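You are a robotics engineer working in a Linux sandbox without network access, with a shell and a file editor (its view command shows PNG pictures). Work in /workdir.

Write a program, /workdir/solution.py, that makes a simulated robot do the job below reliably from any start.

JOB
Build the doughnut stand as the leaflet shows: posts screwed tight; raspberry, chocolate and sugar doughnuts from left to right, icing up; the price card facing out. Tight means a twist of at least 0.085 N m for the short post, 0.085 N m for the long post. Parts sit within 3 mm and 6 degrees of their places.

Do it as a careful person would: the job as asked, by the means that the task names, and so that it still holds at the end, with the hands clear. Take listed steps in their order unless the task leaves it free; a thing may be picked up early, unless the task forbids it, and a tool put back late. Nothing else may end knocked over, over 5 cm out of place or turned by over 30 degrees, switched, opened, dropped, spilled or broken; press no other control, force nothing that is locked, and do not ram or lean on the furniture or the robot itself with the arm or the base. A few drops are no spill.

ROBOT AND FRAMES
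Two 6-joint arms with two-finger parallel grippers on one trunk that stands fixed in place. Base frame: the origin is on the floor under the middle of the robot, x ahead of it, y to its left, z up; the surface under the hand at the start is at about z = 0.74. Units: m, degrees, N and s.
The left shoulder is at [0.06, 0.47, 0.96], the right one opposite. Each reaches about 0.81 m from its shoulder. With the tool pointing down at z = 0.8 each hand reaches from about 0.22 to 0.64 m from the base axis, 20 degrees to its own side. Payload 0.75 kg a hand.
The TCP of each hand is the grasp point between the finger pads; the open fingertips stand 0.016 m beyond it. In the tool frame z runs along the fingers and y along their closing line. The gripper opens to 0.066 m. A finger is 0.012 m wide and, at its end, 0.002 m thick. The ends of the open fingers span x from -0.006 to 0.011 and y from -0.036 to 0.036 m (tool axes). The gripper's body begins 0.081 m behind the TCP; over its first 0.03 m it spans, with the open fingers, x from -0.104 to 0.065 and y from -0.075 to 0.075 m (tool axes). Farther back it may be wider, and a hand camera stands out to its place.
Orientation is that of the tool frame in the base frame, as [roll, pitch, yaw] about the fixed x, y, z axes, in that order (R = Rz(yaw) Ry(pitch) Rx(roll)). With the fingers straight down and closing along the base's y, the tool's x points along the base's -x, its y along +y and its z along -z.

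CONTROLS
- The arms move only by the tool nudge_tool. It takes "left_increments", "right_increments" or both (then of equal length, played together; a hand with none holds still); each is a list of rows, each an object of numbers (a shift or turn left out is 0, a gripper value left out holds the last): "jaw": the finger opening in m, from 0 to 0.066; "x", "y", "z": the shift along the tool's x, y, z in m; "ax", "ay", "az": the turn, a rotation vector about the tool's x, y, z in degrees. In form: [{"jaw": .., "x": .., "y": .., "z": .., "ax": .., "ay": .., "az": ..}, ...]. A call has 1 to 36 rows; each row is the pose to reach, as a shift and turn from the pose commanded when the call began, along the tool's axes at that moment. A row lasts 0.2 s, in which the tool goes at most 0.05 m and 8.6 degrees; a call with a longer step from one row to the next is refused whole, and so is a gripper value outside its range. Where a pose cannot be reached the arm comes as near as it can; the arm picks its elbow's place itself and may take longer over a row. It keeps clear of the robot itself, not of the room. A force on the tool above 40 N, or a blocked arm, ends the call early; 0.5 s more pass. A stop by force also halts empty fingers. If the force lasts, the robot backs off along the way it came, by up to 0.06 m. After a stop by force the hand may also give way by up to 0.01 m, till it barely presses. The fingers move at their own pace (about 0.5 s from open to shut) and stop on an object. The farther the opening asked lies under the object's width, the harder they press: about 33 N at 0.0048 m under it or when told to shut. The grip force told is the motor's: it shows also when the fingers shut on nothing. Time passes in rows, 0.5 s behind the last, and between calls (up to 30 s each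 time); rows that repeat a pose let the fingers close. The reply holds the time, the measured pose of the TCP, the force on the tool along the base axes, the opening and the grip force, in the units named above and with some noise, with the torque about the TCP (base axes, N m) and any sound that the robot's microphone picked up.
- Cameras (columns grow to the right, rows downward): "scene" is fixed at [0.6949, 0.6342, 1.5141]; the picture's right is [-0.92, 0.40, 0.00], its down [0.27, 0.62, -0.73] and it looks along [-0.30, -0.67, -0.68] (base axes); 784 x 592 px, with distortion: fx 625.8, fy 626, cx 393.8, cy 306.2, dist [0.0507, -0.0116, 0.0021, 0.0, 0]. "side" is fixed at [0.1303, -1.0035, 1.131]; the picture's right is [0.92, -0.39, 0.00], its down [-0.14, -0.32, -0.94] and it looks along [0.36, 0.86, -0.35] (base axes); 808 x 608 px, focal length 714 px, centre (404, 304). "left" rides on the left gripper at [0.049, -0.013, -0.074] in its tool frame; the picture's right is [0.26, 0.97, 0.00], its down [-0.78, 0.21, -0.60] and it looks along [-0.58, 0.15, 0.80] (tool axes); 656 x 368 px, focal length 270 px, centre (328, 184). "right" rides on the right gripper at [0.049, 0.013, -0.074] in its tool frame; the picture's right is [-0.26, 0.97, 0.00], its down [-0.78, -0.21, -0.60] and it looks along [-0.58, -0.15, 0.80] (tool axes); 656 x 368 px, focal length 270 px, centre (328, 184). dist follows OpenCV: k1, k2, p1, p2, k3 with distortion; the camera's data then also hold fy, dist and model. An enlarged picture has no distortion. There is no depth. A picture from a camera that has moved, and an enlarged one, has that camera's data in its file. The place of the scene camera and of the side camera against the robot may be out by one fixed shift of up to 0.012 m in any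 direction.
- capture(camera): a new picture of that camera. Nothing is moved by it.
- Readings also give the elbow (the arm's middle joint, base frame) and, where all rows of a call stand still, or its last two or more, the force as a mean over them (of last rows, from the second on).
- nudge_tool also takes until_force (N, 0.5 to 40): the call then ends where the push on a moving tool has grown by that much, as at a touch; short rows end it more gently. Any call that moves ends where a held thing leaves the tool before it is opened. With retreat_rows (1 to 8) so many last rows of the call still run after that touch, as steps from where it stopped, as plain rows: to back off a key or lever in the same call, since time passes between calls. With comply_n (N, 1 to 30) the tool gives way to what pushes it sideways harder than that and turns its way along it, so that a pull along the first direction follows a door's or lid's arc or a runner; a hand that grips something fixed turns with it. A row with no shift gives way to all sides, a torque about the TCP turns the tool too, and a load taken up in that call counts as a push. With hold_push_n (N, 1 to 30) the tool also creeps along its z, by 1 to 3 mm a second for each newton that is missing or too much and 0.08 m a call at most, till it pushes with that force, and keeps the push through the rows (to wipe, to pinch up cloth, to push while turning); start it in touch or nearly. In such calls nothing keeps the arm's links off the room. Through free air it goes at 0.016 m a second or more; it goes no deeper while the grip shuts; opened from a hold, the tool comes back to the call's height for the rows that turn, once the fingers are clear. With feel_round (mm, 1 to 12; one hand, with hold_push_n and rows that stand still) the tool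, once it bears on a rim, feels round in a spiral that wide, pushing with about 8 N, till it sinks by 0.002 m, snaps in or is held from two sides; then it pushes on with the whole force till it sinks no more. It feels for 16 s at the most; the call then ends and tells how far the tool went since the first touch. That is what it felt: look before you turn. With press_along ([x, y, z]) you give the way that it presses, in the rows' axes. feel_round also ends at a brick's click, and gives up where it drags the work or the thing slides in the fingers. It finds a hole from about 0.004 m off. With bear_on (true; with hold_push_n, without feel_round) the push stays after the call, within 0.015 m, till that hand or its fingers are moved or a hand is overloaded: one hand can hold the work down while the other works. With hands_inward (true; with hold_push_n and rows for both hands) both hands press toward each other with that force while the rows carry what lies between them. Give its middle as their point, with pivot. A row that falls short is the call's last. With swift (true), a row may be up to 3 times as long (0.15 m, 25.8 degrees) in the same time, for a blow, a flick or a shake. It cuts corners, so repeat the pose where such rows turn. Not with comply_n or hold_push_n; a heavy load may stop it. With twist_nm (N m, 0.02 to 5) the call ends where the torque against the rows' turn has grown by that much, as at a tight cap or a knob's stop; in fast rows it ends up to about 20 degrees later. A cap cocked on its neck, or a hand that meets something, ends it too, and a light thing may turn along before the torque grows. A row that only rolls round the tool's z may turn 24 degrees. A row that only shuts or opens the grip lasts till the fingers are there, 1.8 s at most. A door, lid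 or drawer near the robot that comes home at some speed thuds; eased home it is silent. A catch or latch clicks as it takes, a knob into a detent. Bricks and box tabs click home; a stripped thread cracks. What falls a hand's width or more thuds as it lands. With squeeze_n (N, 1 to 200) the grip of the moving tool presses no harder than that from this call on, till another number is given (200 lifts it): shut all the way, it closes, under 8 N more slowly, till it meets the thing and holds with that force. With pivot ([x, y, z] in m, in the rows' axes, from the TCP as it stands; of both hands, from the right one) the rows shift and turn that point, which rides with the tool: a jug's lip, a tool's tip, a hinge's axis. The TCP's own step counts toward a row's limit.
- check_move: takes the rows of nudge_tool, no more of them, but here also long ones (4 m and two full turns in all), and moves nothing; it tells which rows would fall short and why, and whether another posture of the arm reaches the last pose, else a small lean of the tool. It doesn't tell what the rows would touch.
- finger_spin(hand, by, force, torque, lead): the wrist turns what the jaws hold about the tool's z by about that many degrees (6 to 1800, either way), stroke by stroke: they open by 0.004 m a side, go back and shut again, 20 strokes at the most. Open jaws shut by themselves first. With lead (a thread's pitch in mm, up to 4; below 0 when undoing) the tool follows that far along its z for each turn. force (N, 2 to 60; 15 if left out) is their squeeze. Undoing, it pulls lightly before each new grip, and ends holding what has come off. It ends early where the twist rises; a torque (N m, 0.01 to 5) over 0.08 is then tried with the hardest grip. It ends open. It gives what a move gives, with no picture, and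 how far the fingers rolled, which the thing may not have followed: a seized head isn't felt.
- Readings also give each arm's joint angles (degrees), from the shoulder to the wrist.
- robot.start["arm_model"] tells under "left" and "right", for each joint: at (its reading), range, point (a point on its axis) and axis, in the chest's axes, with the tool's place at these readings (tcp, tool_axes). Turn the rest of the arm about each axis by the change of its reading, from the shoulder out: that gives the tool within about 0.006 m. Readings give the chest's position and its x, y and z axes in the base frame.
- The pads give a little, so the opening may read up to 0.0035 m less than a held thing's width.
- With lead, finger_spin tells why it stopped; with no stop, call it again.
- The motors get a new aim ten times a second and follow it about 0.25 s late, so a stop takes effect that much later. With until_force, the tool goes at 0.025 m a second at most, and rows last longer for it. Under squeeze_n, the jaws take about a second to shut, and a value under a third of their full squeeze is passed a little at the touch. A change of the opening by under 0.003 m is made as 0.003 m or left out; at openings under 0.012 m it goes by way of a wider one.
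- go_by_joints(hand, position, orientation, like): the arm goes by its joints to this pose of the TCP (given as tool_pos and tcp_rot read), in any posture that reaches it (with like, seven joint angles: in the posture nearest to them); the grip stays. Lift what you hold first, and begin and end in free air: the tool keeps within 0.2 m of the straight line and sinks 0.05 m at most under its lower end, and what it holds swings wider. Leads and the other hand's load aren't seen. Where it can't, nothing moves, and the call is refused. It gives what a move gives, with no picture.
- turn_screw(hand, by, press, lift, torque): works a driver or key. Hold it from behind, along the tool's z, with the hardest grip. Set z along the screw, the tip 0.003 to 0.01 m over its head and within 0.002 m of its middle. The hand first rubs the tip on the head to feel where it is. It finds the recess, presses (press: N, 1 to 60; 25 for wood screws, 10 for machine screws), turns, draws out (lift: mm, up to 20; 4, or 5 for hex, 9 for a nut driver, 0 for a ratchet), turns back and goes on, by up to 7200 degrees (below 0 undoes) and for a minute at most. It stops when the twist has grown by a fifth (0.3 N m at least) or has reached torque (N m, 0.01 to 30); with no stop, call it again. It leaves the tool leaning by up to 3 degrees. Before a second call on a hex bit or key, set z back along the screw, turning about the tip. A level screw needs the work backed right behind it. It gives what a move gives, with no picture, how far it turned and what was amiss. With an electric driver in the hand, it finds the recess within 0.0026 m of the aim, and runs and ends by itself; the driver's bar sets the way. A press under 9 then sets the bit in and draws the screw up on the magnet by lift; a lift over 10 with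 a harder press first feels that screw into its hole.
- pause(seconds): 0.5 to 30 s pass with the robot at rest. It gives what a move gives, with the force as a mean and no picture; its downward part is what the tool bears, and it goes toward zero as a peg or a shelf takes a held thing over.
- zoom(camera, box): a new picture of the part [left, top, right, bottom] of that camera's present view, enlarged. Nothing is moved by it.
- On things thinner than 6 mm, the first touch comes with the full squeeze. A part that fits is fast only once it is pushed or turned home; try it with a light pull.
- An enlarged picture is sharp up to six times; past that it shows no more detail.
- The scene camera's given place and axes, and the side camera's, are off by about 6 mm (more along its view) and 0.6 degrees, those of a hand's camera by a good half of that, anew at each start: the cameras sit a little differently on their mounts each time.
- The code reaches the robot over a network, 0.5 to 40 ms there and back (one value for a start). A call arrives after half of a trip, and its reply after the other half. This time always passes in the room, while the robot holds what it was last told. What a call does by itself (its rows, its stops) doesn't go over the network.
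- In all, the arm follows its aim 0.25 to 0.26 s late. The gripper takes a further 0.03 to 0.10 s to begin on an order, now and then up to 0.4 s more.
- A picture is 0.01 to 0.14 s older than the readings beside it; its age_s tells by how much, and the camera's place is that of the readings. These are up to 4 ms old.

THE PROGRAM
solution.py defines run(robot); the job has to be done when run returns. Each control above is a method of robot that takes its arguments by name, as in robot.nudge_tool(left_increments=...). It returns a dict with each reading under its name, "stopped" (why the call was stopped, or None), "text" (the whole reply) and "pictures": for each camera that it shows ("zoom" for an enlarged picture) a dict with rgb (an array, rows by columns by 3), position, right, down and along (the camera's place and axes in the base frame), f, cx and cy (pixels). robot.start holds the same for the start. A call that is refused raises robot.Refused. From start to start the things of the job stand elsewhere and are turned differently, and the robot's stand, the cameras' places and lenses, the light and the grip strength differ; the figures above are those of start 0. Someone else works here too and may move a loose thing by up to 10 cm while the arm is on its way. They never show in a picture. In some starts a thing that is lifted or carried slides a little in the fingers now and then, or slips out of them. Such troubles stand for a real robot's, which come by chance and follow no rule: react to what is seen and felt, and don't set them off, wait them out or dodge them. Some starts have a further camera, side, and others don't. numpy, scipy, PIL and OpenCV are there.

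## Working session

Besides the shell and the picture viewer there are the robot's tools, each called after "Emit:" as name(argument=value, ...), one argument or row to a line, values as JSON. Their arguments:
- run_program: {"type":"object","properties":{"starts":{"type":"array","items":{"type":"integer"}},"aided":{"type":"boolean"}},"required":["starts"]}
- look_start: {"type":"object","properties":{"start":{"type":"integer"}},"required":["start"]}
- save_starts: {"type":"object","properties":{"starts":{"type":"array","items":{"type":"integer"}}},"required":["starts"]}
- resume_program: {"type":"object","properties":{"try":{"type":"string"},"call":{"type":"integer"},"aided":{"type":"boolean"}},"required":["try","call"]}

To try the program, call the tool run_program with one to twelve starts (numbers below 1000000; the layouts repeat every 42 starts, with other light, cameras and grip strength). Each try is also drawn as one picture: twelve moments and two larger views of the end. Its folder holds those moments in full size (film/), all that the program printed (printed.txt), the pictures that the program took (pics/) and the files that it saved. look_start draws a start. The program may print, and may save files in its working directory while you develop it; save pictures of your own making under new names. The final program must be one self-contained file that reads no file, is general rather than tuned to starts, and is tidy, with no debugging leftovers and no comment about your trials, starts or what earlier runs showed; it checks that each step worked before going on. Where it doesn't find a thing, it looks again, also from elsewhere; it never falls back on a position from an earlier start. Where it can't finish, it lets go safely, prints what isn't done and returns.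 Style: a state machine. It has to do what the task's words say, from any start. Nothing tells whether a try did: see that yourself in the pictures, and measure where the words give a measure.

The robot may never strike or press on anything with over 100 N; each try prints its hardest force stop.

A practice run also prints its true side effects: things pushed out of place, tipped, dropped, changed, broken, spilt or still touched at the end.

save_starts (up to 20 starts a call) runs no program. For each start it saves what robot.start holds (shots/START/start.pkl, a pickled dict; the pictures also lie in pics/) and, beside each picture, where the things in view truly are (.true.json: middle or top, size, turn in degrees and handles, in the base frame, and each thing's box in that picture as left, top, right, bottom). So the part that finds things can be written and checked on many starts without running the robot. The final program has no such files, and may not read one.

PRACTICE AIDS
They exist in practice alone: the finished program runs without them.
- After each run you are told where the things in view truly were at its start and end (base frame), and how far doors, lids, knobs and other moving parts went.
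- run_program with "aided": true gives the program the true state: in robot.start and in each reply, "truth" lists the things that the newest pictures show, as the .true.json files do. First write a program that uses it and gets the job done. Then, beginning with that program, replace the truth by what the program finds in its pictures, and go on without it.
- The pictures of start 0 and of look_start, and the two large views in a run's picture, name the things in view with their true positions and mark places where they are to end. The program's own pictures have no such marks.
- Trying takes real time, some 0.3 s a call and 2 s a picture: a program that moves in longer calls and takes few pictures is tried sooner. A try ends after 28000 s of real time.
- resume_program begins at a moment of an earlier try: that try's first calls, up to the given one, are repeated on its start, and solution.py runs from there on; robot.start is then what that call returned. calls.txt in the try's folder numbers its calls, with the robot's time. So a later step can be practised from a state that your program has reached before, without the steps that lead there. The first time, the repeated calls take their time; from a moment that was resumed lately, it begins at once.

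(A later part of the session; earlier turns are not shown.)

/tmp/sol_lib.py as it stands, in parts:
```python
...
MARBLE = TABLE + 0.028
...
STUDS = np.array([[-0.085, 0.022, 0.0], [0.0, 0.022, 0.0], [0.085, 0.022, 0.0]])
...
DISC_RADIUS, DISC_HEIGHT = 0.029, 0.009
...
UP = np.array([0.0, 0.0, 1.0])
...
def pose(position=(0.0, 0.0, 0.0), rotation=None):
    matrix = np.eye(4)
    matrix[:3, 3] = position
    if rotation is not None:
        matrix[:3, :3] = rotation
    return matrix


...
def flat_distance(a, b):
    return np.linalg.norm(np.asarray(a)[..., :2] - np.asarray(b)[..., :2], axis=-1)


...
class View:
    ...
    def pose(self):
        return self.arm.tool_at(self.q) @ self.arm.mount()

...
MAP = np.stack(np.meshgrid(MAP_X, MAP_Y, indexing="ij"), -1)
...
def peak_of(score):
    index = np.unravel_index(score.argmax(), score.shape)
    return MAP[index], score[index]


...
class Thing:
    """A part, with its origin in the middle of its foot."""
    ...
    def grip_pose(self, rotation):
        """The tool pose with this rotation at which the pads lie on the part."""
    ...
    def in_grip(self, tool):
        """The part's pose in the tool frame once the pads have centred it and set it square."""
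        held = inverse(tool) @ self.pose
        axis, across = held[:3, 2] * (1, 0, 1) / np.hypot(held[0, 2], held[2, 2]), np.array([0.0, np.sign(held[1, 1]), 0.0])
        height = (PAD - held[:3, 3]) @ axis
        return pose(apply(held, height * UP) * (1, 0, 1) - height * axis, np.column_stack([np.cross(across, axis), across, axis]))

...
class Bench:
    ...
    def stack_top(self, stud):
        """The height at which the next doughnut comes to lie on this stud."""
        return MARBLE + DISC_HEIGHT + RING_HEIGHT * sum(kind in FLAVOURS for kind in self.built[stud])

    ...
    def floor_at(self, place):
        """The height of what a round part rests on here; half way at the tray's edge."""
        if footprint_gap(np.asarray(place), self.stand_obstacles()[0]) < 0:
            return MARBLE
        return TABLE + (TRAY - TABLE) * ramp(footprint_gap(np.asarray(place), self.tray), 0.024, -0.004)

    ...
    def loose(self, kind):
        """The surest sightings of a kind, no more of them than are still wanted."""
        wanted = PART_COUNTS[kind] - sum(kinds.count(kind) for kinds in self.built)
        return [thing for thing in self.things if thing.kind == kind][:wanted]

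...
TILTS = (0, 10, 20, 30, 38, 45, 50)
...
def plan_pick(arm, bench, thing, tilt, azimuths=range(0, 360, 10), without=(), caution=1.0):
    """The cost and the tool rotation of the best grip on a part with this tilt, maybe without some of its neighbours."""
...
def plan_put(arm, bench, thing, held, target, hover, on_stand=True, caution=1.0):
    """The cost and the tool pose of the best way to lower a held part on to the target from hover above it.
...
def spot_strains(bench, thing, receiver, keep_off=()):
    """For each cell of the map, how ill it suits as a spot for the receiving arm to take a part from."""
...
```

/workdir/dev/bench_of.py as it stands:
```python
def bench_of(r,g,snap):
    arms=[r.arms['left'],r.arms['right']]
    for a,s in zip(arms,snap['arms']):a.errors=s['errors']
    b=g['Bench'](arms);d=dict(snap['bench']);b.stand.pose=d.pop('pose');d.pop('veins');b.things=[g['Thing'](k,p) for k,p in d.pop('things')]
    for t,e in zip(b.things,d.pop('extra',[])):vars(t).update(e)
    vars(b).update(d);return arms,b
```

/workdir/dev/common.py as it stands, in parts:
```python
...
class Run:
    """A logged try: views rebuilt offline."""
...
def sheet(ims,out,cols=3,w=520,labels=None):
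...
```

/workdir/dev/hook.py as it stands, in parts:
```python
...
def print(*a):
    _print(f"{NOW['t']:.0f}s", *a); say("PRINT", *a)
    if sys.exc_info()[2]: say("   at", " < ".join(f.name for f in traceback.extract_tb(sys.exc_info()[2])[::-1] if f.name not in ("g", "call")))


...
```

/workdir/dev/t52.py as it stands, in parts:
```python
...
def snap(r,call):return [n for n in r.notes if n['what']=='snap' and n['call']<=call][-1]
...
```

```bash
cd /workdir; grep -v "veins\|   fit\|held \|== call\|press\|picked\|find_base\|roll" runs/037_start27/trace.txt | cut -c1-170 | tail -45 | head -30;  grep -v "veins\|   fit\|held \|== call\|press\|picked\|find_base\|roll" runs/037_start13/trace.txt | cut -c1-170 | sed -n 20,50p
```

```text
1653s c1109 v200 pick right sugar [ 553.2 -110.7  740. ] tilt 20 az 30
1665s c1120 v203 set_down [552. -56. 740.]
1673s c1126 v203 ferry
1676s c1128 v204 pick right sugar [ 376.6 -151.3  740. ] tilt 38 az -30
1691s c1137 v207 set_down [536.  40. 740.]
1703s c1143 v207 pick left sugar [535.8  39.4 740. ] tilt 20 az -40
1727s c1156 v210 thread_ring 2
1745s c1167 v212    stack 2 1 sugar [ 1.2 -0.9] true [ 1.  -0.6]
1756s c1175 v213    retaken True left tilt 0 0.0507
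1764s c1183 v214    stack 2 1 sugar [0.3 0.7] true [-0.   0.4]
1764s c1183 v214 ferry
1774s c1186 v215 pick right sugar [ 451.6 -120.3  740. ] tilt 10 az 50
1786s c1195 v218 set_down [ 376. -116.  740.]
1794s c1201 v218 ferry
1799s c1203 v219 pick right sugar [552.6 -55.3 740. ] tilt 30 az 40
1810s c1212 v222 set_down [544.   0. 740.]
1818s c1218 v222 pick left sugar [544.    0.3 740. ] tilt 30 az -40
1839s c1228 v225 thread_ring 2
1858s c1241 v227    stack 2 2 sugar [-0.2 -0.7] true [ 1.  -0.6]
1858s c1241 v227 PRINT Setback in DOUGHNUTS: no sugar can be brought to the stand
1858s c1241 v227    at fetch < doughnuts < work
1865s c1244 v227 survey
1917s c1283 v246 bench {'disc': 0, 'card': 1, 'raspberry': 0, 'chocolate': 0, 'sugar': 1, 'short post': 0, 'long post': 0} [None, None, None] base [402.5  67.8] 92
1917s c1283 v246 PRINT Setback in DOUGHNUTS: no sugar can be brought to the stand
1917s c1283 v246    at fetch < doughnuts < work
1925s c1286 v246 survey
1981s c1326 v265 bench {'disc': 0, 'card': 1, 'raspberry': 0, 'chocolate': 0, 'sugar': 1, 'short post': 0, 'long post': 0} [None, None, None] base [402.4  67.7] 92
1981s c1326 v265 PRINT Setback in DOUGHNUTS: no sugar can be brought to the stand
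1981s c1326 v265    at fetch < doughnuts < work
1989s c1329 v265 survey
307s c193 v51 pick right disc [ 599.5 -412.5  740. ] tilt 0 az 60
318s c204 v54 fit_disc 2
338s c222 v55 pick left long post [639.9 298.5 748. ] tilt 10 az -20
361s c237 v59 stand_post 1
374s c248 v60    play 0.1
378s c253 v60    play 0.2
382s c257 v61 tighten 1
594s c389 v62 pick left short post [566.8 203.4 748. ] tilt 0 az -30
612s c400 v66 stand_post 0
625s c412 v67    play 0.1
630s c417 v67    play 0.4
633s c421 v68 tighten 0
752s c498 v69 pick left short post [603.4 250.9 748. ] tilt 10 az -20
771s c511 v72    at send < follow < line < pick < fetch < posts < work
776s c515 v72 survey
834s c556 v91 bench {'disc': 0, 'card': 1, 'raspberry': 3, 'chocolate': 4, 'sugar': 3, 'short post': 0, 'long post': 0} [None, None, None] base [365.   54.1] -79
834s c556 v91 PRINT Setback in POSTS: no short post is in sight
834s c556 v91    at fetch < posts < work
841s c559 v91 survey
899s c599 v110 bench {'disc': 0, 'card': 1, 'raspberry': 3, 'chocolate': 4, 'sugar': 3, 'short post': 0, 'long post': 0} [None, None, None] base [364.7  54.1] -79
899s c599 v110 PRINT Setback in POSTS: no short post is in sight
899s c599 v110    at fetch < posts < work
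905s c602 v110 survey
964s c642 v129 bench {'disc': 0, 'card': 1, 'raspberry': 3, 'chocolate': 4, 'sugar': 3, 'short post': 0, 'long post': 0} [None, None, None] base [365.  54.] -79
964s c642 v129 PRINT Setback in POSTS: no short post is in sight
964s c642 v129    at fetch < posts < work
971s c645 v129 survey
1028s c685 v148 bench {'disc': 0, 'card': 1, 'raspberry': 3, 'chocolate': 4, 'sugar': 3, 'short post': 0, 'long post': 0} [None, None, None] base [365.   53.9] -79
1028s c685 v148 PRINT Setback in POSTS: no short post is in sight
1028s c685 v148    at fetch < posts < work
1034s c688 v148 survey
```

```bash
cd /workdir; cat src/65_plan.py src/35_room.py; sed -n 88,104p src/45_atlas.py
```

```text
# ---------------------------------------------------------------- planning: how to take a part and how to put it
APPROACH, UPRIGHT_REACH = 0.065, 0.567
TILTS = (0, 10, 20, 30, 38, 45, 50)
SLAB_SPOTS = block((-0.12, -0.03, 0.0), (0.12, 0.05, 0.0), 0.03)


def awkwardness(arm, tools, opening, obstacles, caution=1.0):
    """What it costs to pass through these tool poses; infinite if it cannot be done with the due margins."""
    joints = [arm.joints_for(tool) for tool in tools]
    if any(q is None for q in joints):
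        return np.inf
    spare = np.minimum(joints - JOINT_LOW - (0, 0, 6, 0, 0, 0), JOINT_HIGH - joints).min()
    if spare < 2.0 * caution:
        return np.inf
    points = hand_points(opening)
    room = clearance(np.array([apply(tool, points) for tool in tools]), obstacles).min()
    if room < 0.003 * caution:
        return np.inf
    return (4 * ramp(room, 0.016, 0.003) ** 2 + 2 * ramp(spare, 16.0, 2.0)
            + abs(joints[0][3]) / 60 + abs(joints[0][5]) / 150)


def cheapest(options):
    """Of (cost, choice) pairs the one that costs least; (inf, None) if none can be done."""
    return min((option for option in options if option[0] < np.inf), key=lambda option: option[0],
               default=(np.inf, None))


def plan_pick(arm, bench, thing, tilt, azimuths=range(0, 360, 10), without=(), caution=1.0):
    """The cost and the tool rotation of the best grip on a part with this tilt, maybe without some of its neighbours."""
    obstacles = bench.obstacles(but=(thing, *without), under=thing.place)

    def option(azimuth):
        grip = thing.grip_pose(tool_rotation(azimuth, tilt))
        tools = [grip @ pose((0.0, 0.0, -back)) for back in (0.0, 0.02, APPROACH)] + [shifted(grip, 0.04 * UP)]
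        return awkwardness(arm, tools, thing.open_jaw, obstacles, caution), grip[:3, :3]

    return cheapest(map(option, azimuths))


def unseen_marble(arm, tool, stand):
    """The share of the marble that the hand's camera misses from this tool pose."""
    local = apply(inverse(tool @ arm.mount()), stand.place(SLAB_SPOTS))
    return np.mean(np.any(np.abs(local[:, :2]) * HAND_FOCAL > local[:, 2:] * HAND_PICTURE / 2, axis=1))


def plan_glance(arm, bench):
    """A tool pose close to the present one from which more of the marble shows."""
    obstacles = bench.obstacles()
    tools = [shifted(arm.tool, (x, y, 0.03)) @ pose(rotation=rot_y(tilt))
             for x in (-0.03, 0.0, 0.03) for y in (-0.03, 0.0, 0.03) for tilt in (0, 10)]
    return cheapest((awkwardness(arm, [tool], arm.opening, obstacles) + 30 * unseen_marble(arm, tool, bench.stand), tool)
                    for tool in tools if clearance(apply(tool, moving_points(arm)), obstacles) > 0.01)[1]


def plan_put(arm, bench, thing, held, target, hover, on_stand=True, caution=1.0):
    """The cost and the tool pose of the best way to lower a held part on to the target from hover above it.

    A doughnut may be let go a little above its place, where the hand would meet the post's top.
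    """
    obstacles = bench.obstacles(but=[thing], under=target[:3, 3])

    def option(spin):
        tool = target @ pose(rotation=rot_z(spin)) @ inverse(held)
        above = shifted(tool, hover * UP)
        unseen = unseen_marble(arm, above, bench.stand) if on_stand else 0.0
        for drop in (0.0, 0.006, 0.012, 0.018) if on_stand and thing.kind in FLAVOURS else (0.0,):
            low = shifted(tool, drop * UP)
            tools = [low, shifted(low, 0.02 * UP), shifted(low, 0.05 * UP), above, low @ pose((0.0, 0.0, -0.04))]
            cost = awkwardness(arm, tools, thing.release_jaw, obstacles, caution)
            yield cost + drop / 0.006 + 3 * unseen, low
            if cost < 2.0:
                return

    spins = (0,) if thing.kind == "card" else range(0, 360, 10)
    return cheapest(choice for spin in spins for choice in option(spin))


def plan_fitting(arm, bench, thing, target, hover):
    """The cost and the tool rotation of a grip with which a part can go straight to its place on the stand."""
    def option(tilt, **azimuths):
        cost, rotation = plan_pick(arm, bench, thing, tilt, **azimuths)
        if rotation is not None:
            held = thing.in_grip(thing.grip_pose(rotation))
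            cost += abs(tilt) / 12 + plan_put(arm, bench, thing, held, target, hover)[0]
        return cost, rotation

    if thing.kind == "card":
        yaw = heading(thing.pose[:3, 0])
        return cheapest(option(tilt, azimuths=[yaw + turn]) for tilt in (0, -12, 12, 24) for turn in (0, 180))
    limit = 10 if thing.kind == "disc" else 30 if thing.is_round else 45
    return cheapest(option(tilt) for tilt in TILTS if tilt <= limit)


def best_fitting(arm, bench, thing, target, hover):
    """What fitting a round part would cost if it lay handy for this arm."""
    return min(tilt / 12 + plan_put(arm, bench, thing, inverse(thing.grip_pose(tool_rotation(0, tilt))) @ thing.pose,
                                    target, hover)[0] for tilt in TILTS[:3])


def plan_overhead(arms, bench, eye, working):
    """The arm and the tool pose that bring a camera to this place, looking down; best the arm that is at work."""
    obstacles = bench.obstacles()

    def option(arm, rotation):
        tool = pose(eye - rotation @ arm.mount()[:3, 3], rotation)
        cost = awkwardness(arm, [tool], WIDE_OPEN, obstacles) + 3 * unseen_marble(arm, tool, bench.stand)
        return cost + 4 * (arm is not working), (arm, tool)

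    return cheapest(option(arm, tool_rotation(azimuth, tilt))
                    for arm in arms for azimuth in range(0, 360, 15) for tilt in (-17, -24, -31))[1]


def plan_regrip(arms, bench, ring, working):
    """The arm and the tool pose with which a doughnut on its post can be gripped, if need be by its upper part."""
    obstacles = bench.obstacles(under=ring.place)

    def option(arm, rotation, rise):
        grip = shifted(ring.grip_pose(rotation), rise * UP)
        tools = [grip, shifted(grip, 0.02 * UP), shifted(grip, 0.05 * UP), grip @ pose((0.0, 0.0, -0.04))]
        cost = awkwardness(arm, tools, WIDE_OPEN, obstacles, 0.6) + 3 * unseen_marble(arm, tools[-1], bench.stand)
        return cost + lean(rotation[:, 2]) / 15 + rise / 0.004 + 2 * (arm is not working), (arm, grip)

    return cheapest(option(arm, tool_rotation(azimuth, tilt), rise) for arm in arms for tilt in TILTS
                    for azimuth in range(0, 360, 15) for rise in (0.001, 0.005))[1]


def spot_strains(bench, thing, receiver, keep_off=()):
    """For each cell of the map, how ill it suits as a spot for the receiving arm to take a part from."""
    others = [part for part in bench.obstacles(but=[thing]) if part is not bench.tray] + list(keep_off)
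    gap = np.min([footprint_gap(MAP, part) for part in others], axis=0)
    free = (gap > 0.042) & (bench.margins > 0.05) & (np.abs(footprint_gap(MAP, bench.tray)) > 0.04)
    return np.where(free, 25 * np.maximum(flat_distance(MAP, receiver.shoulder) - 0.56, 0.0)
                    + 4 * ramp(gap, 0.09, 0.042) ** 2 + 2 * flat_distance(MAP, thing.place), np.inf)


def plan_spot(arm, bench, thing, held, strains, tries=4):
    """The cost and the pose of the best spot on which the arm can set a held part down."""
    reach = 0.575 + HAND_LENGTH * np.sin(np.radians(lean(held[:3, 2])))
    strains = np.where(flat_distance(MAP, arm.shoulder) < reach, strains, np.inf)
    for _ in range(tries):
        place, least = peak_of(-strains)
        if least == -np.inf:
            break
        spot = pose(np.r_[place, bench.floor_at(place)])
        cost = plan_put(arm, bench, thing, held, spot, 0.04, on_stand=False)[0]
        if cost < np.inf:
            return cost - least, spot
        strains[flat_distance(MAP, place) < 0.03] = np.inf
    return np.inf, None


def plan_ferry(arms, bench, thing, receiver, keep_off=(), caution=1.0):
    """How to move a part to a free spot that suits the receiving arm: arm, tool rotation and spot."""
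    reach = np.inf if keep_off else max(flat_distance(thing.place, receiver.shoulder) - 0.04, 0.55)
    strains = np.where((flat_distance(MAP, receiver.shoulder) < reach) & (flat_distance(MAP, thing.place) > 0.03),
                       spot_strains(bench, thing, receiver, keep_off), np.inf)

    def option(arm, tilt):
        cost, rotation = plan_pick(arm, bench, thing, tilt, caution=caution)
        if rotation is None:
            return np.inf, None
        put, spot = plan_spot(arm, bench, thing, thing.in_grip(thing.grip_pose(rotation)), strains)
        return cost + put + tilt / 20, (arm, rotation, spot)

    return cheapest(option(arm, tilt) for arm in arms for tilt in TILTS)


def nearest_arm(arms, place):
    return min(arms, key=lambda arm: flat_distance(arm.shoulder, place))


def plan_clearing(arms, bench, thing, caution):
    """The cost of a ferry for a neighbour that keeps the hands from this part, and the neighbour with that ferry."""
    def ease(without):
        return min(plan_pick(arm, bench, thing, tilt, without=without, caution=caution)[0] for arm in arms for tilt in TILTS)

    def option(other):
        keep_off = [prism(thing.place, TABLE, radius=0.12)]
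        cost, plan = plan_ferry(arms, bench, other, nearest_arm(arms, other.place), keep_off, caution)
        return cost + 10 * other.moves, plan and (other, *plan)

    in_the_way = sorted((other for other in bench.things if other is not thing and other.kind != "card"
                         and flat_distance(other.place, thing.place) < 0.16),
                        key=lambda other: -flat_distance(other.place, thing.place))
    for other in list(in_the_way):
        if ease([rest for rest in in_the_way if rest is not other]) < np.inf:
            in_the_way.remove(other)
    return cheapest(map(option, in_the_way)) if ease(in_the_way) < np.inf else (np.inf, None)


def plan_detour(arms, bench, things, receiver):
    """A ferry that brings one of these parts within the receiving arm's grasp; with narrow margins if need be."""
    for caution in (1.0, 0.1):
        options = [(cost + 3 * thing.moves, (thing, *plan)) for thing in things if thing.kind != "card"
                   for cost, plan in [plan_ferry(arms, bench, thing, receiver, caution=caution)] if plan]
        ferry = cheapest(options or [plan_clearing(arms, bench, thing, caution) for thing in things])[1]
        if ferry is not None:
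            return ferry
    return None


# ---------------------------------------------------------------- planning: how to drag the base into reach
# Places on the table and the slab's turn are complex numbers here.
DRAG_STEP, DRAG_RADIUS = 0.01, 0.11     # the radius sets how readily the slab turns when it is pulled
DRAG_GRIPS = [(turn, tilt) for tilt in (0, 20, 35) for turn in (90, -90, 60, -60, 120, -120)]
SLAB_RIM = np.array([x + 1j * y for x, y, _ in block(-SLAB / 2, SLAB / 2, 0.03)
                     if np.isclose(abs(x), SLAB[0] / 2) or np.isclose(abs(y), SLAB[1] / 2)])
SLAB_RIM = np.unique(SLAB_RIM)


def planar(points):
    return np.asarray(points)[..., 0] + 1j * np.asarray(points)[..., 1]


def out_of_reach(centre, turn, leaflet):
    """By how much the slab lies too far off, or too near the leaflet or the trunk, to be worked on.

    One of the hands has to stand upright over each stud, and the left one has to bring the posts and the card.
    """
    places = centre[..., None] + turn[..., None] * planar(np.vstack([STUDS, SLOT]))
    left, right = (np.abs(places - planar(SHOULDERS[hand])) for hand in ("left", "right"))
    ahead = ((planar(leaflet[:3, 3]) - places) / planar(leaflet[:3, 0])).real
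    return np.max([np.minimum(left, right) - UPRIGHT_REACH, left - (0.65, 0.65, 0.65, 0.575), 0.08 - ahead,
                   0.235 - places.real], axis=(0, -1))


def dragged(centre, turn, stud, way, steps=20):
    """The slab's centres and turns, a step apart, while a stud is pulled the given way."""
    centres, turns = [], []
    for _ in range(steps):
        lever = turn * stud
        turn = turn * np.exp(1j * (np.conj(lever) * way).imag * DRAG_STEP / (DRAG_RADIUS ** 2 + np.abs(lever) ** 2))
        centre = centre + lever + way * DRAG_STEP - turn * stud
        centres.append(centre)
        turns.append(turn)
    return np.stack(centres, -1), np.stack(turns, -1)


def drag_grip(arms, bench, stud, shift):
    """The arm and the tool pose with which a stud is best pulled; it closes along the way, or nearly so."""
    obstacles = bench.obstacles(under=bench.stand.place(STUDS[stud] + STUD_HEIGHT * UP))

    def option(arm, turn, tilt):
        rotation = tool_rotation(heading(shift) + turn, tilt)
        tips = bench.stand.place(STUDS[stud]) + (0.003 + 0.0055 * np.sin(np.radians(tilt))) * UP
        grip = pose(tips + 0.005 * UP - rotation @ (FINGERTIP - 0.005 * UP), rotation)
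        tools = [shifted(grip, part * shift + rise * UP) for part in (0.0, 0.5, 1.0) for rise in (0.0, 0.05)]
        return awkwardness(arm, tools, 0.03, obstacles) + tilt / 15 + abs(abs(turn) - 90) / 20, (arm, grip)

    return cheapest(option(arm, *grip) for arm in arms for grip in DRAG_GRIPS)[1]


class DragSearch:
    """Seeks up to four drags that bring the base into reach, keeping a margin to all that has to stay put."""

    def __init__(self, arms, bench, margin, overhang):
        self.arms, self.bench, self.margin = arms, bench, margin
        self.start = planar(bench.stand.pose[:3, 3]), planar(bench.stand.pose[:3, 0])
        self.gaps = np.min([footprint_gap(MAP, part) for part in bench.fixtures()] + [bench.margins + margin + overhang], axis=0)
        self.things = [thing for thing in bench.things if thing.is_round]
        self.places = planar(np.reshape([thing.place for thing in self.things], (-1, 3)))
        self.studs, self.ways = np.broadcast_arrays(planar(STUDS)[:, None], np.exp(1j * np.radians(np.arange(0, 360, 15))))
        x, y, yaw = np.mgrid[-35:36, -35:36, -36:37]
        centres, turns = self.start[0] + 0.01 * (x + 1j * y), self.start[1] * np.exp(1j * np.radians(5 * yaw))
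        goals = np.array([self.arrived(*row) & (self.room(*row) >= margin) for row in zip(centres, turns)])
        self.to_go = 0.01 * ndimage.distance_transform_edt(~goals)

    def arrived(self, centres, turns):
        return out_of_reach(centres, turns, self.bench.leaflet) < -0.008

    def room(self, centres, turns):
        rim = centres[..., None] + turns[..., None] * SLAB_RIM
        return at_place(self.gaps, np.stack([rim.real, rim.imag], -1)).min(-1)

    def nearness(self, centres, turns):
        local = (self.places - centres[..., None]) / turns[..., None]
        return np.hypot(np.maximum(np.abs(local.real) - SLAB[0] / 2, 0), np.maximum(np.abs(local.imag) - SLAB[1] / 2, 0))

    def cell(self, centre, turn):
        shift = (centre - self.start[0]) / 0.01
        return tuple(np.clip(np.rint([shift.real + 35, shift.imag + 35, np.angle(turn / self.start[1], deg=True) / 5 + 36]),
                             0, np.array(self.to_go.shape) - 1).astype(int))

    def grippable(self, starts, ends):
        """Whether one arm with one grip reaches both ends of a pull."""
        can = np.zeros(ends.shape, bool)
        for arm in self.arms:
            for turn, tilt in DRAG_GRIPS:
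                wrist = planar(arm.shoulder) + HAND_LENGTH * np.sin(np.radians(tilt)) * self.ways * np.exp(1j * np.radians(turn))
                can |= (np.abs(starts - wrist) < 0.575)[..., None] & (np.abs(ends - wrist[..., None]) < 0.575)
        return can

    def expand(self, cost, centre, turn, swept, route):
        """All that one more drag leads to, each with whether it is in reach."""
        centres, turns = dragged(centre, turn, self.studs, self.ways)
        here = np.array([centre]), np.array([turn])
        free = self.room(centres, turns) >= min(self.margin, self.room(*here)[0] - 0.001)
        free = np.logical_and.accumulate(free, axis=-1) & self.grippable(centre + turn * self.studs, centres + turns * self.studs[..., None])
        free[..., 0] = False
        met = self.nearness(centres, turns) < np.minimum(RING_RADIUS + 0.014, self.nearness(*here)[0] - 0.002)
        met = np.logical_or.accumulate(met, axis=-2)
        costs = cost + 1 + 8 * DRAG_STEP * np.arange(centres.shape[-1]) + 1.2 * (met & ~swept).sum(-1)
        arrived = self.arrived(centres, turns)
        for index in map(tuple, np.argwhere(free)):
            run = np.s_[index[0], index[1], :index[2] + 1]
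            leg = (index[0], self.ways[index[:2]], centres[run], turns[run], met[index])
            yield arrived[index], (costs[index], centres[index], turns[index], swept | met[index], route + [leg])

    def routes(self):
        """Routes into reach, the cheapest first. A leg is a stud, a way, the slab's poses and the parts it meets."""
        frontier, plans, visited = [(0.0, *self.start, np.zeros(len(self.things), bool), [])], [], set()
        for _ in range(4):
            reached = [entry for node in frontier for entry in self.expand(*node)]
            plans += [node for arrived, node in reached if arrived]
            bound, frontier = min((node[0] for node in plans), default=np.inf), []
            underway = [(self.cell(*node[1:3]), node) for arrived, node in reached if not arrived and node[0] + 1 < bound]
            for cell, node in sorted(underway, key=lambda entry: entry[1][0] + 45 * self.to_go[entry[0]]):
                if len(frontier) < 60 and tuple(np.array(cell) // 2) not in visited:
                    visited.add(tuple(np.array(cell) // 2))
                    frontier.append(node)
        return [node[-1] for node in sorted(plans, key=lambda node: node[0])]


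def plan_drag(arms, bench):
    """The next drag: the arm, its grip, the shift, the loose parts in its way, and the lane of the whole route."""
    for margin, overhang in ((0.016, -0.008), (0.008, 0.01), (0.003, 0.04)):
        search = DragSearch(arms, bench, margin, overhang)
        for route in search.routes()[:200]:
            stud, way, centres, _, met = route[0]
            shift = DRAG_STEP * len(centres) / np.ceil(len(centres) / 10) * np.array([way.real, way.imag, 0.0])
            grip = drag_grip(arms, bench, stud, shift)
            if grip is not None:
                lane = [prism((centre.real, centre.imag), MARBLE, SLAB[:2] / 2, yaw=np.angle(turn, deg=True))
                        for leg in route for centre, turn in zip(leg[2][::-2], leg[3][::-2])]
                return *grip, shift, [search.things[k] for k in np.flatnonzero(met)], lane
    raise Setback("there is no way to drag the base into reach")


# ---------------------------------------------------------------- keeping clear
def prism(centre, top, half=(0.0, 0.0), radius=0.0, yaw=0.0, slope=0.0):
    """An obstacle from the table up to top: a box grown by radius, leaning along its x by slope."""
    return np.array([centre[0], centre[1], top, half[0], half[1], radius,
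                     np.cos(np.radians(yaw)), np.sin(np.radians(yaw)), slope])


def clearance(points, obstacles):
    """The least distance from points (..., n, 3) to the obstacles; below zero inside one."""
    if not len(obstacles):
        return np.full(points.shape[:-2], 1.0)
    x, y, top, half_x, half_y, radius, cos, sin, slope = np.array(obstacles, np.float32).T
    points = points.astype(np.float32)
    dx, dy, z = points[..., 0:1] - x, points[..., 1:2] - y, points[..., 2:3]
    along = np.abs(dx * cos + dy * sin - slope * (z - TABLE)) - half_x
    across = np.abs(dy * cos - dx * sin) - half_y
    beside = np.hypot(np.maximum(along, 0), np.maximum(across, 0)) + np.minimum(np.maximum(along, across), 0) - radius
    gap = np.hypot(np.maximum(beside, 0), np.maximum(z - top, 0)) + np.minimum(np.maximum(beside, z - top), 0)
    return gap.min(axis=(-1, -2))


GROUND = prism((0.5, 0.0), TRAY, (2.0, 2.0))
TRUNK = [prism((0.0, 0.0), 0.85, (0.18, 0.64))] + [prism(shoulder, 0.90, radius=0.115) for shoulder in SHOULDERS.values()]


def moving_points(arm):
    points = hand_points(arm.opening)
    return points if arm.load is None else np.vstack([points, arm.load])


def raised(arm, tool, height):
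    """Joints for this pose lifted to a height, drawn in towards the shoulder as far as that needs."""
    inward = np.r_[arm.shoulder[:2] - tool[:2, 3], 0.0] / flat_distance(arm.shoulder, tool[:3, 3])
    for pull in np.arange(0.0, 0.2, 0.01):
        q = arm.joints_for(shifted(tool, pull * inward + max(0.0, height - tool[2, 3]) * UP))
        if q is not None:
            return q
    return None


def route_clearance(arm, corners, obstacles):
    """By how much a route keeps more than its due distance, which is less near its two ends."""
    points, route = moving_points(arm), [arm.q]
    for corner in corners:
        route += list(np.linspace(route[-1], corner, int(np.abs(corner - route[-1]).max() / 2.0) + 2)[1:])
    tools = [arm.tool_at(q) for q in route]
    gaps = np.array([clearance(apply(tool, points), obstacles) for tool in tools])
    places = np.array([tool[:3, 3] for tool in tools])
    due = np.full(len(route), 0.025)
    for end in (0, -1):
        due = np.minimum(due, gaps[end] - 0.003 + 0.2 * np.maximum(np.linalg.norm(places - places[end], axis=1) - 0.04, 0))
    return np.min(gaps - due)


def travel(arm, goal, obstacles, speed=0.2):
    """Takes the arm to these joints by the lowest route that is clear."""
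    if goal is None:
        raise Setback(f"a pose is out of the {arm.hand} arm's reach")
    obstacles, routes = list(obstacles) + [GROUND], []
    for height in (0.0, 0.82, 0.86, 0.90, 0.94, 0.98, 1.04, 1.10):
        corners = [raised(arm, arm.tool, height), raised(arm, arm.tool_at(goal), height), goal] if height else [goal]
        if any(corner is None for corner in corners):
            continue
        routes.append((route_clearance(arm, corners, obstacles), corners))
        if routes[-1][0] >= 0:
            break
    spare, corners = max(routes, key=lambda route: route[0])
    if spare < -0.015:
        raise Setback(f"the {arm.hand} arm has no clear route")
    arm.glide(corners, speed)


def tool_seeing(arm, target, distance, rotation, row=110):
    """The tool pose with this rotation from which the target shows in the given row, midway across."""
    ray = np.array([0.0, (row - 184) / 270, 1.0])
    return pose(target - rotation @ apply(arm.mount(), distance * ray / np.linalg.norm(ray)), rotation)


def viewpoint(arm, target, distance, obstacles, turn=0.0, least_tilt=-10):
    """Joints from which the hand's camera looks at the target as steeply as it can; None if it cannot."""
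    for tilt in range(least_tilt, 51, 10):
        tool = tool_seeing(arm, target, distance, tool_rotation(arm.bearing(target), tilt) @ rot_z(turn))
        q = arm.joints_for(tool)
        if q is not None and q[4] > 12 and clearance(apply(tool, moving_points(arm)), obstacles) > 0.02:
            return q
    return None




def spot_block(atlas, size, inside, allowed):
    """Pose on the table of a block of this size whose top has the given rating, and a score of the match."""
    ground, best = atlas.layer("ground", TABLE + size[2]), (None, 0.0)
    for yaw in range(-180, 0, 4):
        half = size[0] / 2 + 0.04
        score = correlate(inside, box_kernel(size, yaw, half)) * correlate(ground, border_kernel(size, yaw, half))
        place, score = peak_of(score * allowed)
        if score > best[1]:
            best = (pose(np.r_[place, TABLE], rot_z(yaw)), score)
    return best


def spot_leaflet(atlas):
    """The middle of the leaflet's foot, with x pointing behind it."""
    paper, table = 1 - atlas.layer("ground", TABLE), atlas.layer("table", TABLE)
```

```bash
cd /workdir; grep "pick \|set_down\|bench\|Setback\|drag" runs/037_start27/trace.txt | grep -v "picked\| at " | cut -c1-150 | head -75; cat dev/t52.py dev/t54.py
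```

```text
151s c76 v33 bench {'disc': 3, 'card': 1, 'raspberry': 3, 'chocolate': 4, 'sugar': 3, 'short post': 2, 'long post': 1} ['long post', 'short post', 'sh
151s c76 v33 drag left [-15.5  58.    0. ] tilt 0
190s c95 v35 drag left [-29.   -7.8   0. ] tilt 0
211s c111 v37 drag left [-7.8 29.   0. ] tilt 0
232s c126 v39 pick left disc [512. 232. 740.] tilt 0 az -20
267s c158 v44 pick left disc [588.  56. 740.] tilt 30 az -40
279s c169 v47 set_down [540. 184. 740.]
288s c175 v47 pick left disc [540.9 184.8 740. ] tilt 0 az -30
326s c210 v52 pick left short post [641.2 302.6 747.7] tilt 10 az -10
341s c222 v56 set_down [552. 460. 740.]
356s c230 v57 pick left short post [641.1 242.6 747.7] tilt 20 az -20
371s c241 v61 set_down [616. 532. 740.]
384s c249 v62 pick left disc [740. 248. 740.] tilt 45 az -10
395s c258 v65 set_down [460. 472. 740.]
409s c264 v65 pick left disc [458.8 473.6 740. ] tilt 0 az -0
445s c297 v69 pick left long post [641.3 362.6 747.7] tilt 10 az -10
588s c406 v76 pick left short post [554.2 458.8 740. ] tilt 10 az -0
785s c561 v85 pick left short post [616.9 531.6 740. ] tilt 0 az 10
946s c670 v92 pick right raspberry [ 392. -416.  746.] tilt 0 az 10
1015s c715 v99 pick right raspberry [ 492. -320.  746.] tilt 0 az 40
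1077s c754 v106 pick right raspberry [ 664. -316.  746.] tilt 20 az 10
1111s c774 v111 pick right chocolate [ 492. -236.  746.] tilt 20 az 30
1121s c778 v113 PRINT Setback in DOUGHNUTS: a chocolate is not where it was
1182s c822 v132 bench {'disc': 0, 'card': 1, 'raspberry': 0, 'chocolate': 4, 'sugar': 3, 'short post': 0, 'long post': 0} [None, None, None] base [402
1182s c822 v132 pick right chocolate [ 580. -404.  746.] tilt 20 az 10
1242s c859 v138 PRINT Setback in CENTRE: the right arm was stopped: stopped in row 1 (right hand): the held thing left the tool; the commanded pose is
1306s c904 v157 bench {'disc': 0, 'card': 1, 'raspberry': 0, 'chocolate': 3, 'sugar': 3, 'short post': 0, 'long post': 0} [None, None, None] base [402
1338s c918 v160 pick right chocolate [ 492. -292.  746.] tilt 20 az 20
1403s c954 v167 pick right chocolate [ 576. -236.  746.] tilt 20 az 50
1442s c978 v172 pick right chocolate [ 396. -292.  746.] tilt 20 az -110
1528s c1022 v180 pick right sugar [ 576. -320.  746.] tilt 0 az 10
1540s c1031 v183 set_down [ 376. -152.  740.]
1553s c1039 v184 pick right sugar [ 492. -404.  746.] tilt 0 az 10
1564s c1048 v187 set_down [ 488. -144.  740.]
1578s c1056 v188 pick right sugar [ 568. -504.  740.] tilt 0 az -10
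1589s c1065 v191 set_down [ 404. -260.  746.]
1603s c1073 v192 pick right sugar [ 489.7 -142.9  740. ] tilt 0 az 40
1613s c1082 v195 set_down [ 452. -120.  740.]
1626s c1090 v196 pick right sugar [ 404.1 -260.5  746. ] tilt 10 az 30
1640s c1101 v199 set_down [ 552. -112.  740.]
1653s c1109 v200 pick right sugar [ 553.2 -110.7  740. ] tilt 20 az 30
1665s c1120 v203 set_down [552. -56. 740.]
1676s c1128 v204 pick right sugar [ 376.6 -151.3  740. ] tilt 38 az -30
1691s c1137 v207 set_down [536.  40. 740.]
1703s c1143 v207 pick left sugar [535.8  39.4 740. ] tilt 20 az -40
1774s c1186 v215 pick right sugar [ 451.6 -120.3  740. ] tilt 10 az 50
1786s c1195 v218 set_down [ 376. -116.  740.]
1799s c1203 v219 pick right sugar [552.6 -55.3 740. ] tilt 30 az 40
1810s c1212 v222 set_down [544.   0. 740.]
1818s c1218 v222 pick left sugar [544.    0.3 740. ] tilt 30 az -40
1858s c1241 v227 PRINT Setback in DOUGHNUTS: no sugar can be brought to the stand
1917s c1283 v246 bench {'disc': 0, 'card': 1, 'raspberry': 0, 'chocolate': 0, 'sugar': 1, 'short post': 0, 'long post': 0} [None, None, None] base [40
1917s c1283 v246 PRINT Setback in DOUGHNUTS: no sugar can be brought to the stand
1981s c1326 v265 bench {'disc': 0, 'card': 1, 'raspberry': 0, 'chocolate': 0, 'sugar': 1, 'short post': 0, 'long post': 0} [None, None, None] base [40
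1981s c1326 v265 PRINT Setback in DOUGHNUTS: no sugar can be brought to the stand
2045s c1369 v284 bench {'disc': 0, 'card': 1, 'raspberry': 0, 'chocolate': 0, 'sugar': 1, 'short post': 0, 'long post': 0} [None, None, None] base [40
2045s c1369 v284 PRINT Setback in DOUGHNUTS: no sugar can be brought to the stand
2109s c1412 v303 bench {'disc': 0, 'card': 1, 'raspberry': 0, 'chocolate': 0, 'sugar': 1, 'short post': 0, 'long post': 0} [None, None, None] base [40
2109s c1412 v303 PRINT Setback in DOUGHNUTS: no sugar can be brought to the stand
2174s c1455 v322 bench {'disc': 0, 'card': 1, 'raspberry': 0, 'chocolate': 0, 'sugar': 1, 'short post': 0, 'long post': 0} [None, None, None] base [40
2174s c1455 v322 PRINT Setback in DOUGHNUTS: no sugar can be brought to the stand
2239s c1498 v341 bench {'disc': 0, 'card': 1, 'raspberry': 0, 'chocolate': 0, 'sugar': 1, 'short post': 0, 'long post': 0} [None, None, None] base [40
2239s c1498 v341 PRINT Setback in DOUGHNUTS: no sugar can be brought to the stand
from common import *
from bench_of import *
lib(globals())
def why(arm,tools,opening,obstacles):
    J=[arm.joints_for(t) for t in tools]
    if any(q is None for q in J):return 'reach'+''.join('x' if q is None else '.' for q in J)
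    sp=np.minimum(J-JOINT_LOW-(0,0,6,0,0,0),JOINT_HIGH-J);P=hand_points(opening)
    c=[[clearance(apply(t,P),[o]) for o in obstacles] for t in tools];c=np.array(c);i=np.unravel_index(c.argmin(),c.shape)
    return f"spare {sp.min():.0f}(j{sp.min(0).argmin()}) room {c.min()*1e3:.0f} (t{i[0]} o{i[1]})"
def snap(r,call):return [n for n in r.notes if n['what']=='snap' and n['call']<=call][-1]
if __name__=='__main__':
    r=Run('036_start27',globals());arms,b=bench_of(r,globals(),snap(r,259));t=b.loose('disc')[0];print(t.place,b.leaflet[:3,3],b.rack[:3,3])
    ob=b.obstacles(but=[t],under=t.place)
    for tilt in(38,45,50,55,60):
        for az in(-50,-40,-30,-20,-10,0,10):
            g=t.grip_pose(tool_rotation(az,tilt));print(tilt,az,why(arms[0],[g@pose((0,0,-k)) for k in(0,.02,APPROACH)]+[shifted(g,.04*UP)],.066,ob),end=' | ')
        print()
    r=Run('036_start24',globals());s=snap(r,860);arms,b=bench_of(r,globals(),s);held=s['held'];print(to_twist(held))
    for x in(0,-.085,.085):
        tg=b.stand.pose@pose(SLOT+(x,0,0));tool=tg@inverse(held);print(x,why(arms[0],[tool,shifted(tool,.02*UP),shifted(tool,.05*UP),shifted(tool,.033*UP),tool@pose((0,0,-.04))],.015,b.obstacles(under=tg[:3,3])),arms[0].backward(tool))
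    r=Run('036_start17',globals());r2=Run('036_start29',globals())
    sheet([r.rgb(48),r.rgb(49),r2.rgb(166),r2.rgb(167),r2.rgb(168)],'a.png',3,520)
from t52 import *
import time
for name,calls in(('036_start27',(196,218,240,259)),('036_start14',(205,214,232))):
    r=Run(name,globals())
    for c in calls:
        arms,b=bench_of(r,globals(),snap(r,c));t0=time.time();f=plan_detour(arms,b,b.loose('disc'),arms[0])
        print(name,c,f and(f[0].kind,f[0].place,f[1].hand,round(lean(f[2][:,2])),f[3][:2,3]),round(time.time()-t0,1))
```

```bash
cd /workdir/dev; cat bench_of.py; cat > t56.py <<'E'
from t52 import *
import time
r=Run('037_start27',globals())
for c in (1019,1241):
    arms,b=bench_of(r,globals(),snap(r,c));t=b.loose('sugar')[0]
    print(c,t.place,b.holder[:3,3],b.rack[:3,3],b.leaflet[:3,3],b.tray)
    s=spot_strains(b,t,arms[0])
    if c==1019:
        im=np.clip(1-s/10,0,1);im[~np.isfinite(s)]=0
        im=np.dstack([im,im,np.maximum(im,0.3*(b.margins>0))])
        sheet([(im[::-1,::-1]*255).astype(np.uint8)],'a.png',1,1000)
        s2=s.copy()
        for k in range(16):
            place,least=peak_of(-np.where(flat_distance(MAP,arms[1].shoulder)<0.72,s2,np.inf));s2[flat_distance(MAP,place)<0.03]=np.inf
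            v=Thing('sugar',pose(np.r_[place,b.floor_at(place)]));t0=time.time()
            print(place,round(-least,1),[[round(plan_pick(a,b,v,tl,without=[t])[0],1) for tl in TILTS] for a in arms],round(time.time()-t0,2))
    local=STUDS[2]+(b.stack_top(2)-MARBLE)*UP;over=DISC_HEIGHT+.085-local[2]
    for tilt in TILTS:
        cost,rot=plan_pick(arms[1],b,t,tilt)
        if rot is not None:print(tilt,cost,plan_put(arms[1],b,t,t.in_grip(t.grip_pose(rot)),b.stand.pose@pose(local),over+.015)[0])
E
python3 t56.py
```

```text
def bench_of(r,g,snap):
    arms=[r.arms['left'],r.arms['right']]
    for a,s in zip(arms,snap['arms']):a.errors=s['errors']
    b=g['Bench'](arms);d=dict(snap['bench']);b.stand.pose=d.pop('pose');d.pop('veins');b.things=[g['Thing'](k,p) for k,p in d.pop('things')]
    for t,e in zip(b.things,d.pop('extra',[])):vars(t).update(e)
    vars(b).update(d);return arms,b
1019 [ 0.57 -0.5   0.74] [0.48 0.34 0.74] [0.64 0.3  0.74] [ 0.78 -0.04  0.74] [ 0.53 -0.32  0.74  0.17  0.13  0.    1.    0.02  0.  ]
[0.55 0.06] 3.3 [[inf, inf, np.float64(1.1), np.float64(0.2), np.float64(1.4), np.float64(2.2), np.float64(2.6)], [inf, inf, inf, inf, inf, np.float64(5.0), inf]] 0.12
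[0.55 0.02] 3.7 [[inf, inf, inf, np.float64(1.0), np.float64(1.2), np.float64(2.6), np.float64(2.9)], [inf, inf, inf, inf, np.float64(1.8), np.float64(3.6), np.float64(4.8)]] 0.1
[0.52 0.08] 4.2 [[inf, np.float64(1.2), np.float64(0.5), np.float64(2.2), np.float64(2.6), np.float64(3.0), np.float64(3.4)], [inf, inf, inf, inf, inf, inf, inf]] 0.16
[ 0.56 -0.01] 4.2 [[inf, inf, inf, inf, np.float64(1.5), np.float64(2.7), np.float64(3.2)], [inf, inf, inf, np.float64(1.5), np.float64(0.9), np.float64(2.7), np.float64(3.2)]] 0.11
[ 0.38 -0.15] 4.3 [[inf, inf, inf, inf, inf, np.float64(6.8), inf], [np.float64(0.1), np.float64(0.2), np.float64(1.0), np.float64(1.5), np.float64(1.6), np.float64(1.8), np.float64(2.0)]] 0.33
[0.58 0.02] 4.3 [[inf, inf, inf, inf, np.float64(1.4), np.float64(1.9), np.float64(2.7)], [inf, inf, inf, inf, inf, np.float64(2.0), np.float64(3.1)]] 0.08
[ 0.41 -0.15] 4.6 [[inf, inf, inf, inf, inf, inf, inf], [np.float64(0.1), np.float64(0.3), np.float64(0.7), np.float64(1.4), np.float64(1.7), np.float64(1.9), np.float64(2.1)]] 0.3
[ 0.56 -0.04] 4.7 [[inf, inf, inf, inf, inf, np.float64(3.5), np.float64(5.0)], [inf, inf, np.float64(1.8), np.float64(0.6), np.float64(0.9), np.float64(2.2), np.float64(2.6)]] 0.11
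[ 0.59 -0.01] 4.9 [[inf, inf, inf, inf, inf, np.float64(2.0), np.float64(2.6)], [inf, inf, inf, inf, np.float64(1.5), np.float64(1.9), np.float64(2.8)]] 0.07
[0.52 0.04] 5.0 [[inf, inf, np.float64(1.5), np.float64(3.3), np.float64(3.6), np.float64(4.0), np.float64(4.3)], [inf, inf, inf, np.float64(5.7), inf, inf, inf]] 0.14
[ 0.44 -0.15] 5.0 [[inf, inf, inf, inf, inf, inf, inf], [np.float64(0.2), np.float64(0.3), np.float64(0.5), np.float64(1.4), np.float64(1.6), np.float64(1.8), np.float64(2.0)]] 0.28
[0.53 0.  ] 5.2 [[inf, inf, inf, np.float64(4.3), np.float64(4.8), np.float64(6.4), inf], [inf, inf, inf, np.float64(3.0), np.float64(5.9), inf, inf]] 0.14
[ 0.56 -0.07] 5.3 [[inf, inf, inf, inf, inf, inf, inf], [inf, inf, np.float64(0.9), np.float64(0.1), np.float64(1.0), np.float64(1.8), np.float64(2.2)]] 0.11
[ 0.59 -0.04] 5.3 [[inf, inf, inf, inf, inf, inf, inf], [inf, inf, inf, np.float64(1.5), np.float64(0.9), np.float64(2.2), np.float64(2.6)]] 0.08
[ 0.47 -0.15] 5.4 [[inf, inf, inf, inf, inf, inf, inf], [np.float64(0.1), np.float64(0.2), np.float64(0.3), np.float64(1.3), np.float64(1.5), np.float64(1.7), np.float64(1.9)]] 0.27
[ 0.62 -0.02] 5.6 [[inf, inf, inf, inf, inf, inf, inf], [inf, inf, inf, inf, inf, np.float64(1.7), np.float64(2.6)]] 0.05
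0 0.04673135404261798 inf
10 0.050373161545592474 inf
20 0.13993684876626777 inf
30 1.2818255263657636 inf
38 1.456838119041453 inf
45 1.7016869758104414 inf
50 1.8448733691895234 inf
1241 [ 0.38 -0.12  0.74] [0.48 0.34 0.74] [0.64 0.3  0.74] [ 0.78 -0.04  0.74] [ 0.53 -0.32  0.74  0.17  0.13  0.    1.    0.02  0.  ]
0 1.0562465200024103 inf
10 0.3429483099567379 inf
20 0.667795519448277 inf
30 1.42881906735612 inf
38 1.60362706797178 6.615930005657522
45 1.691032612199415 9.311714612186789
50 1.8136336597997156 inf
```

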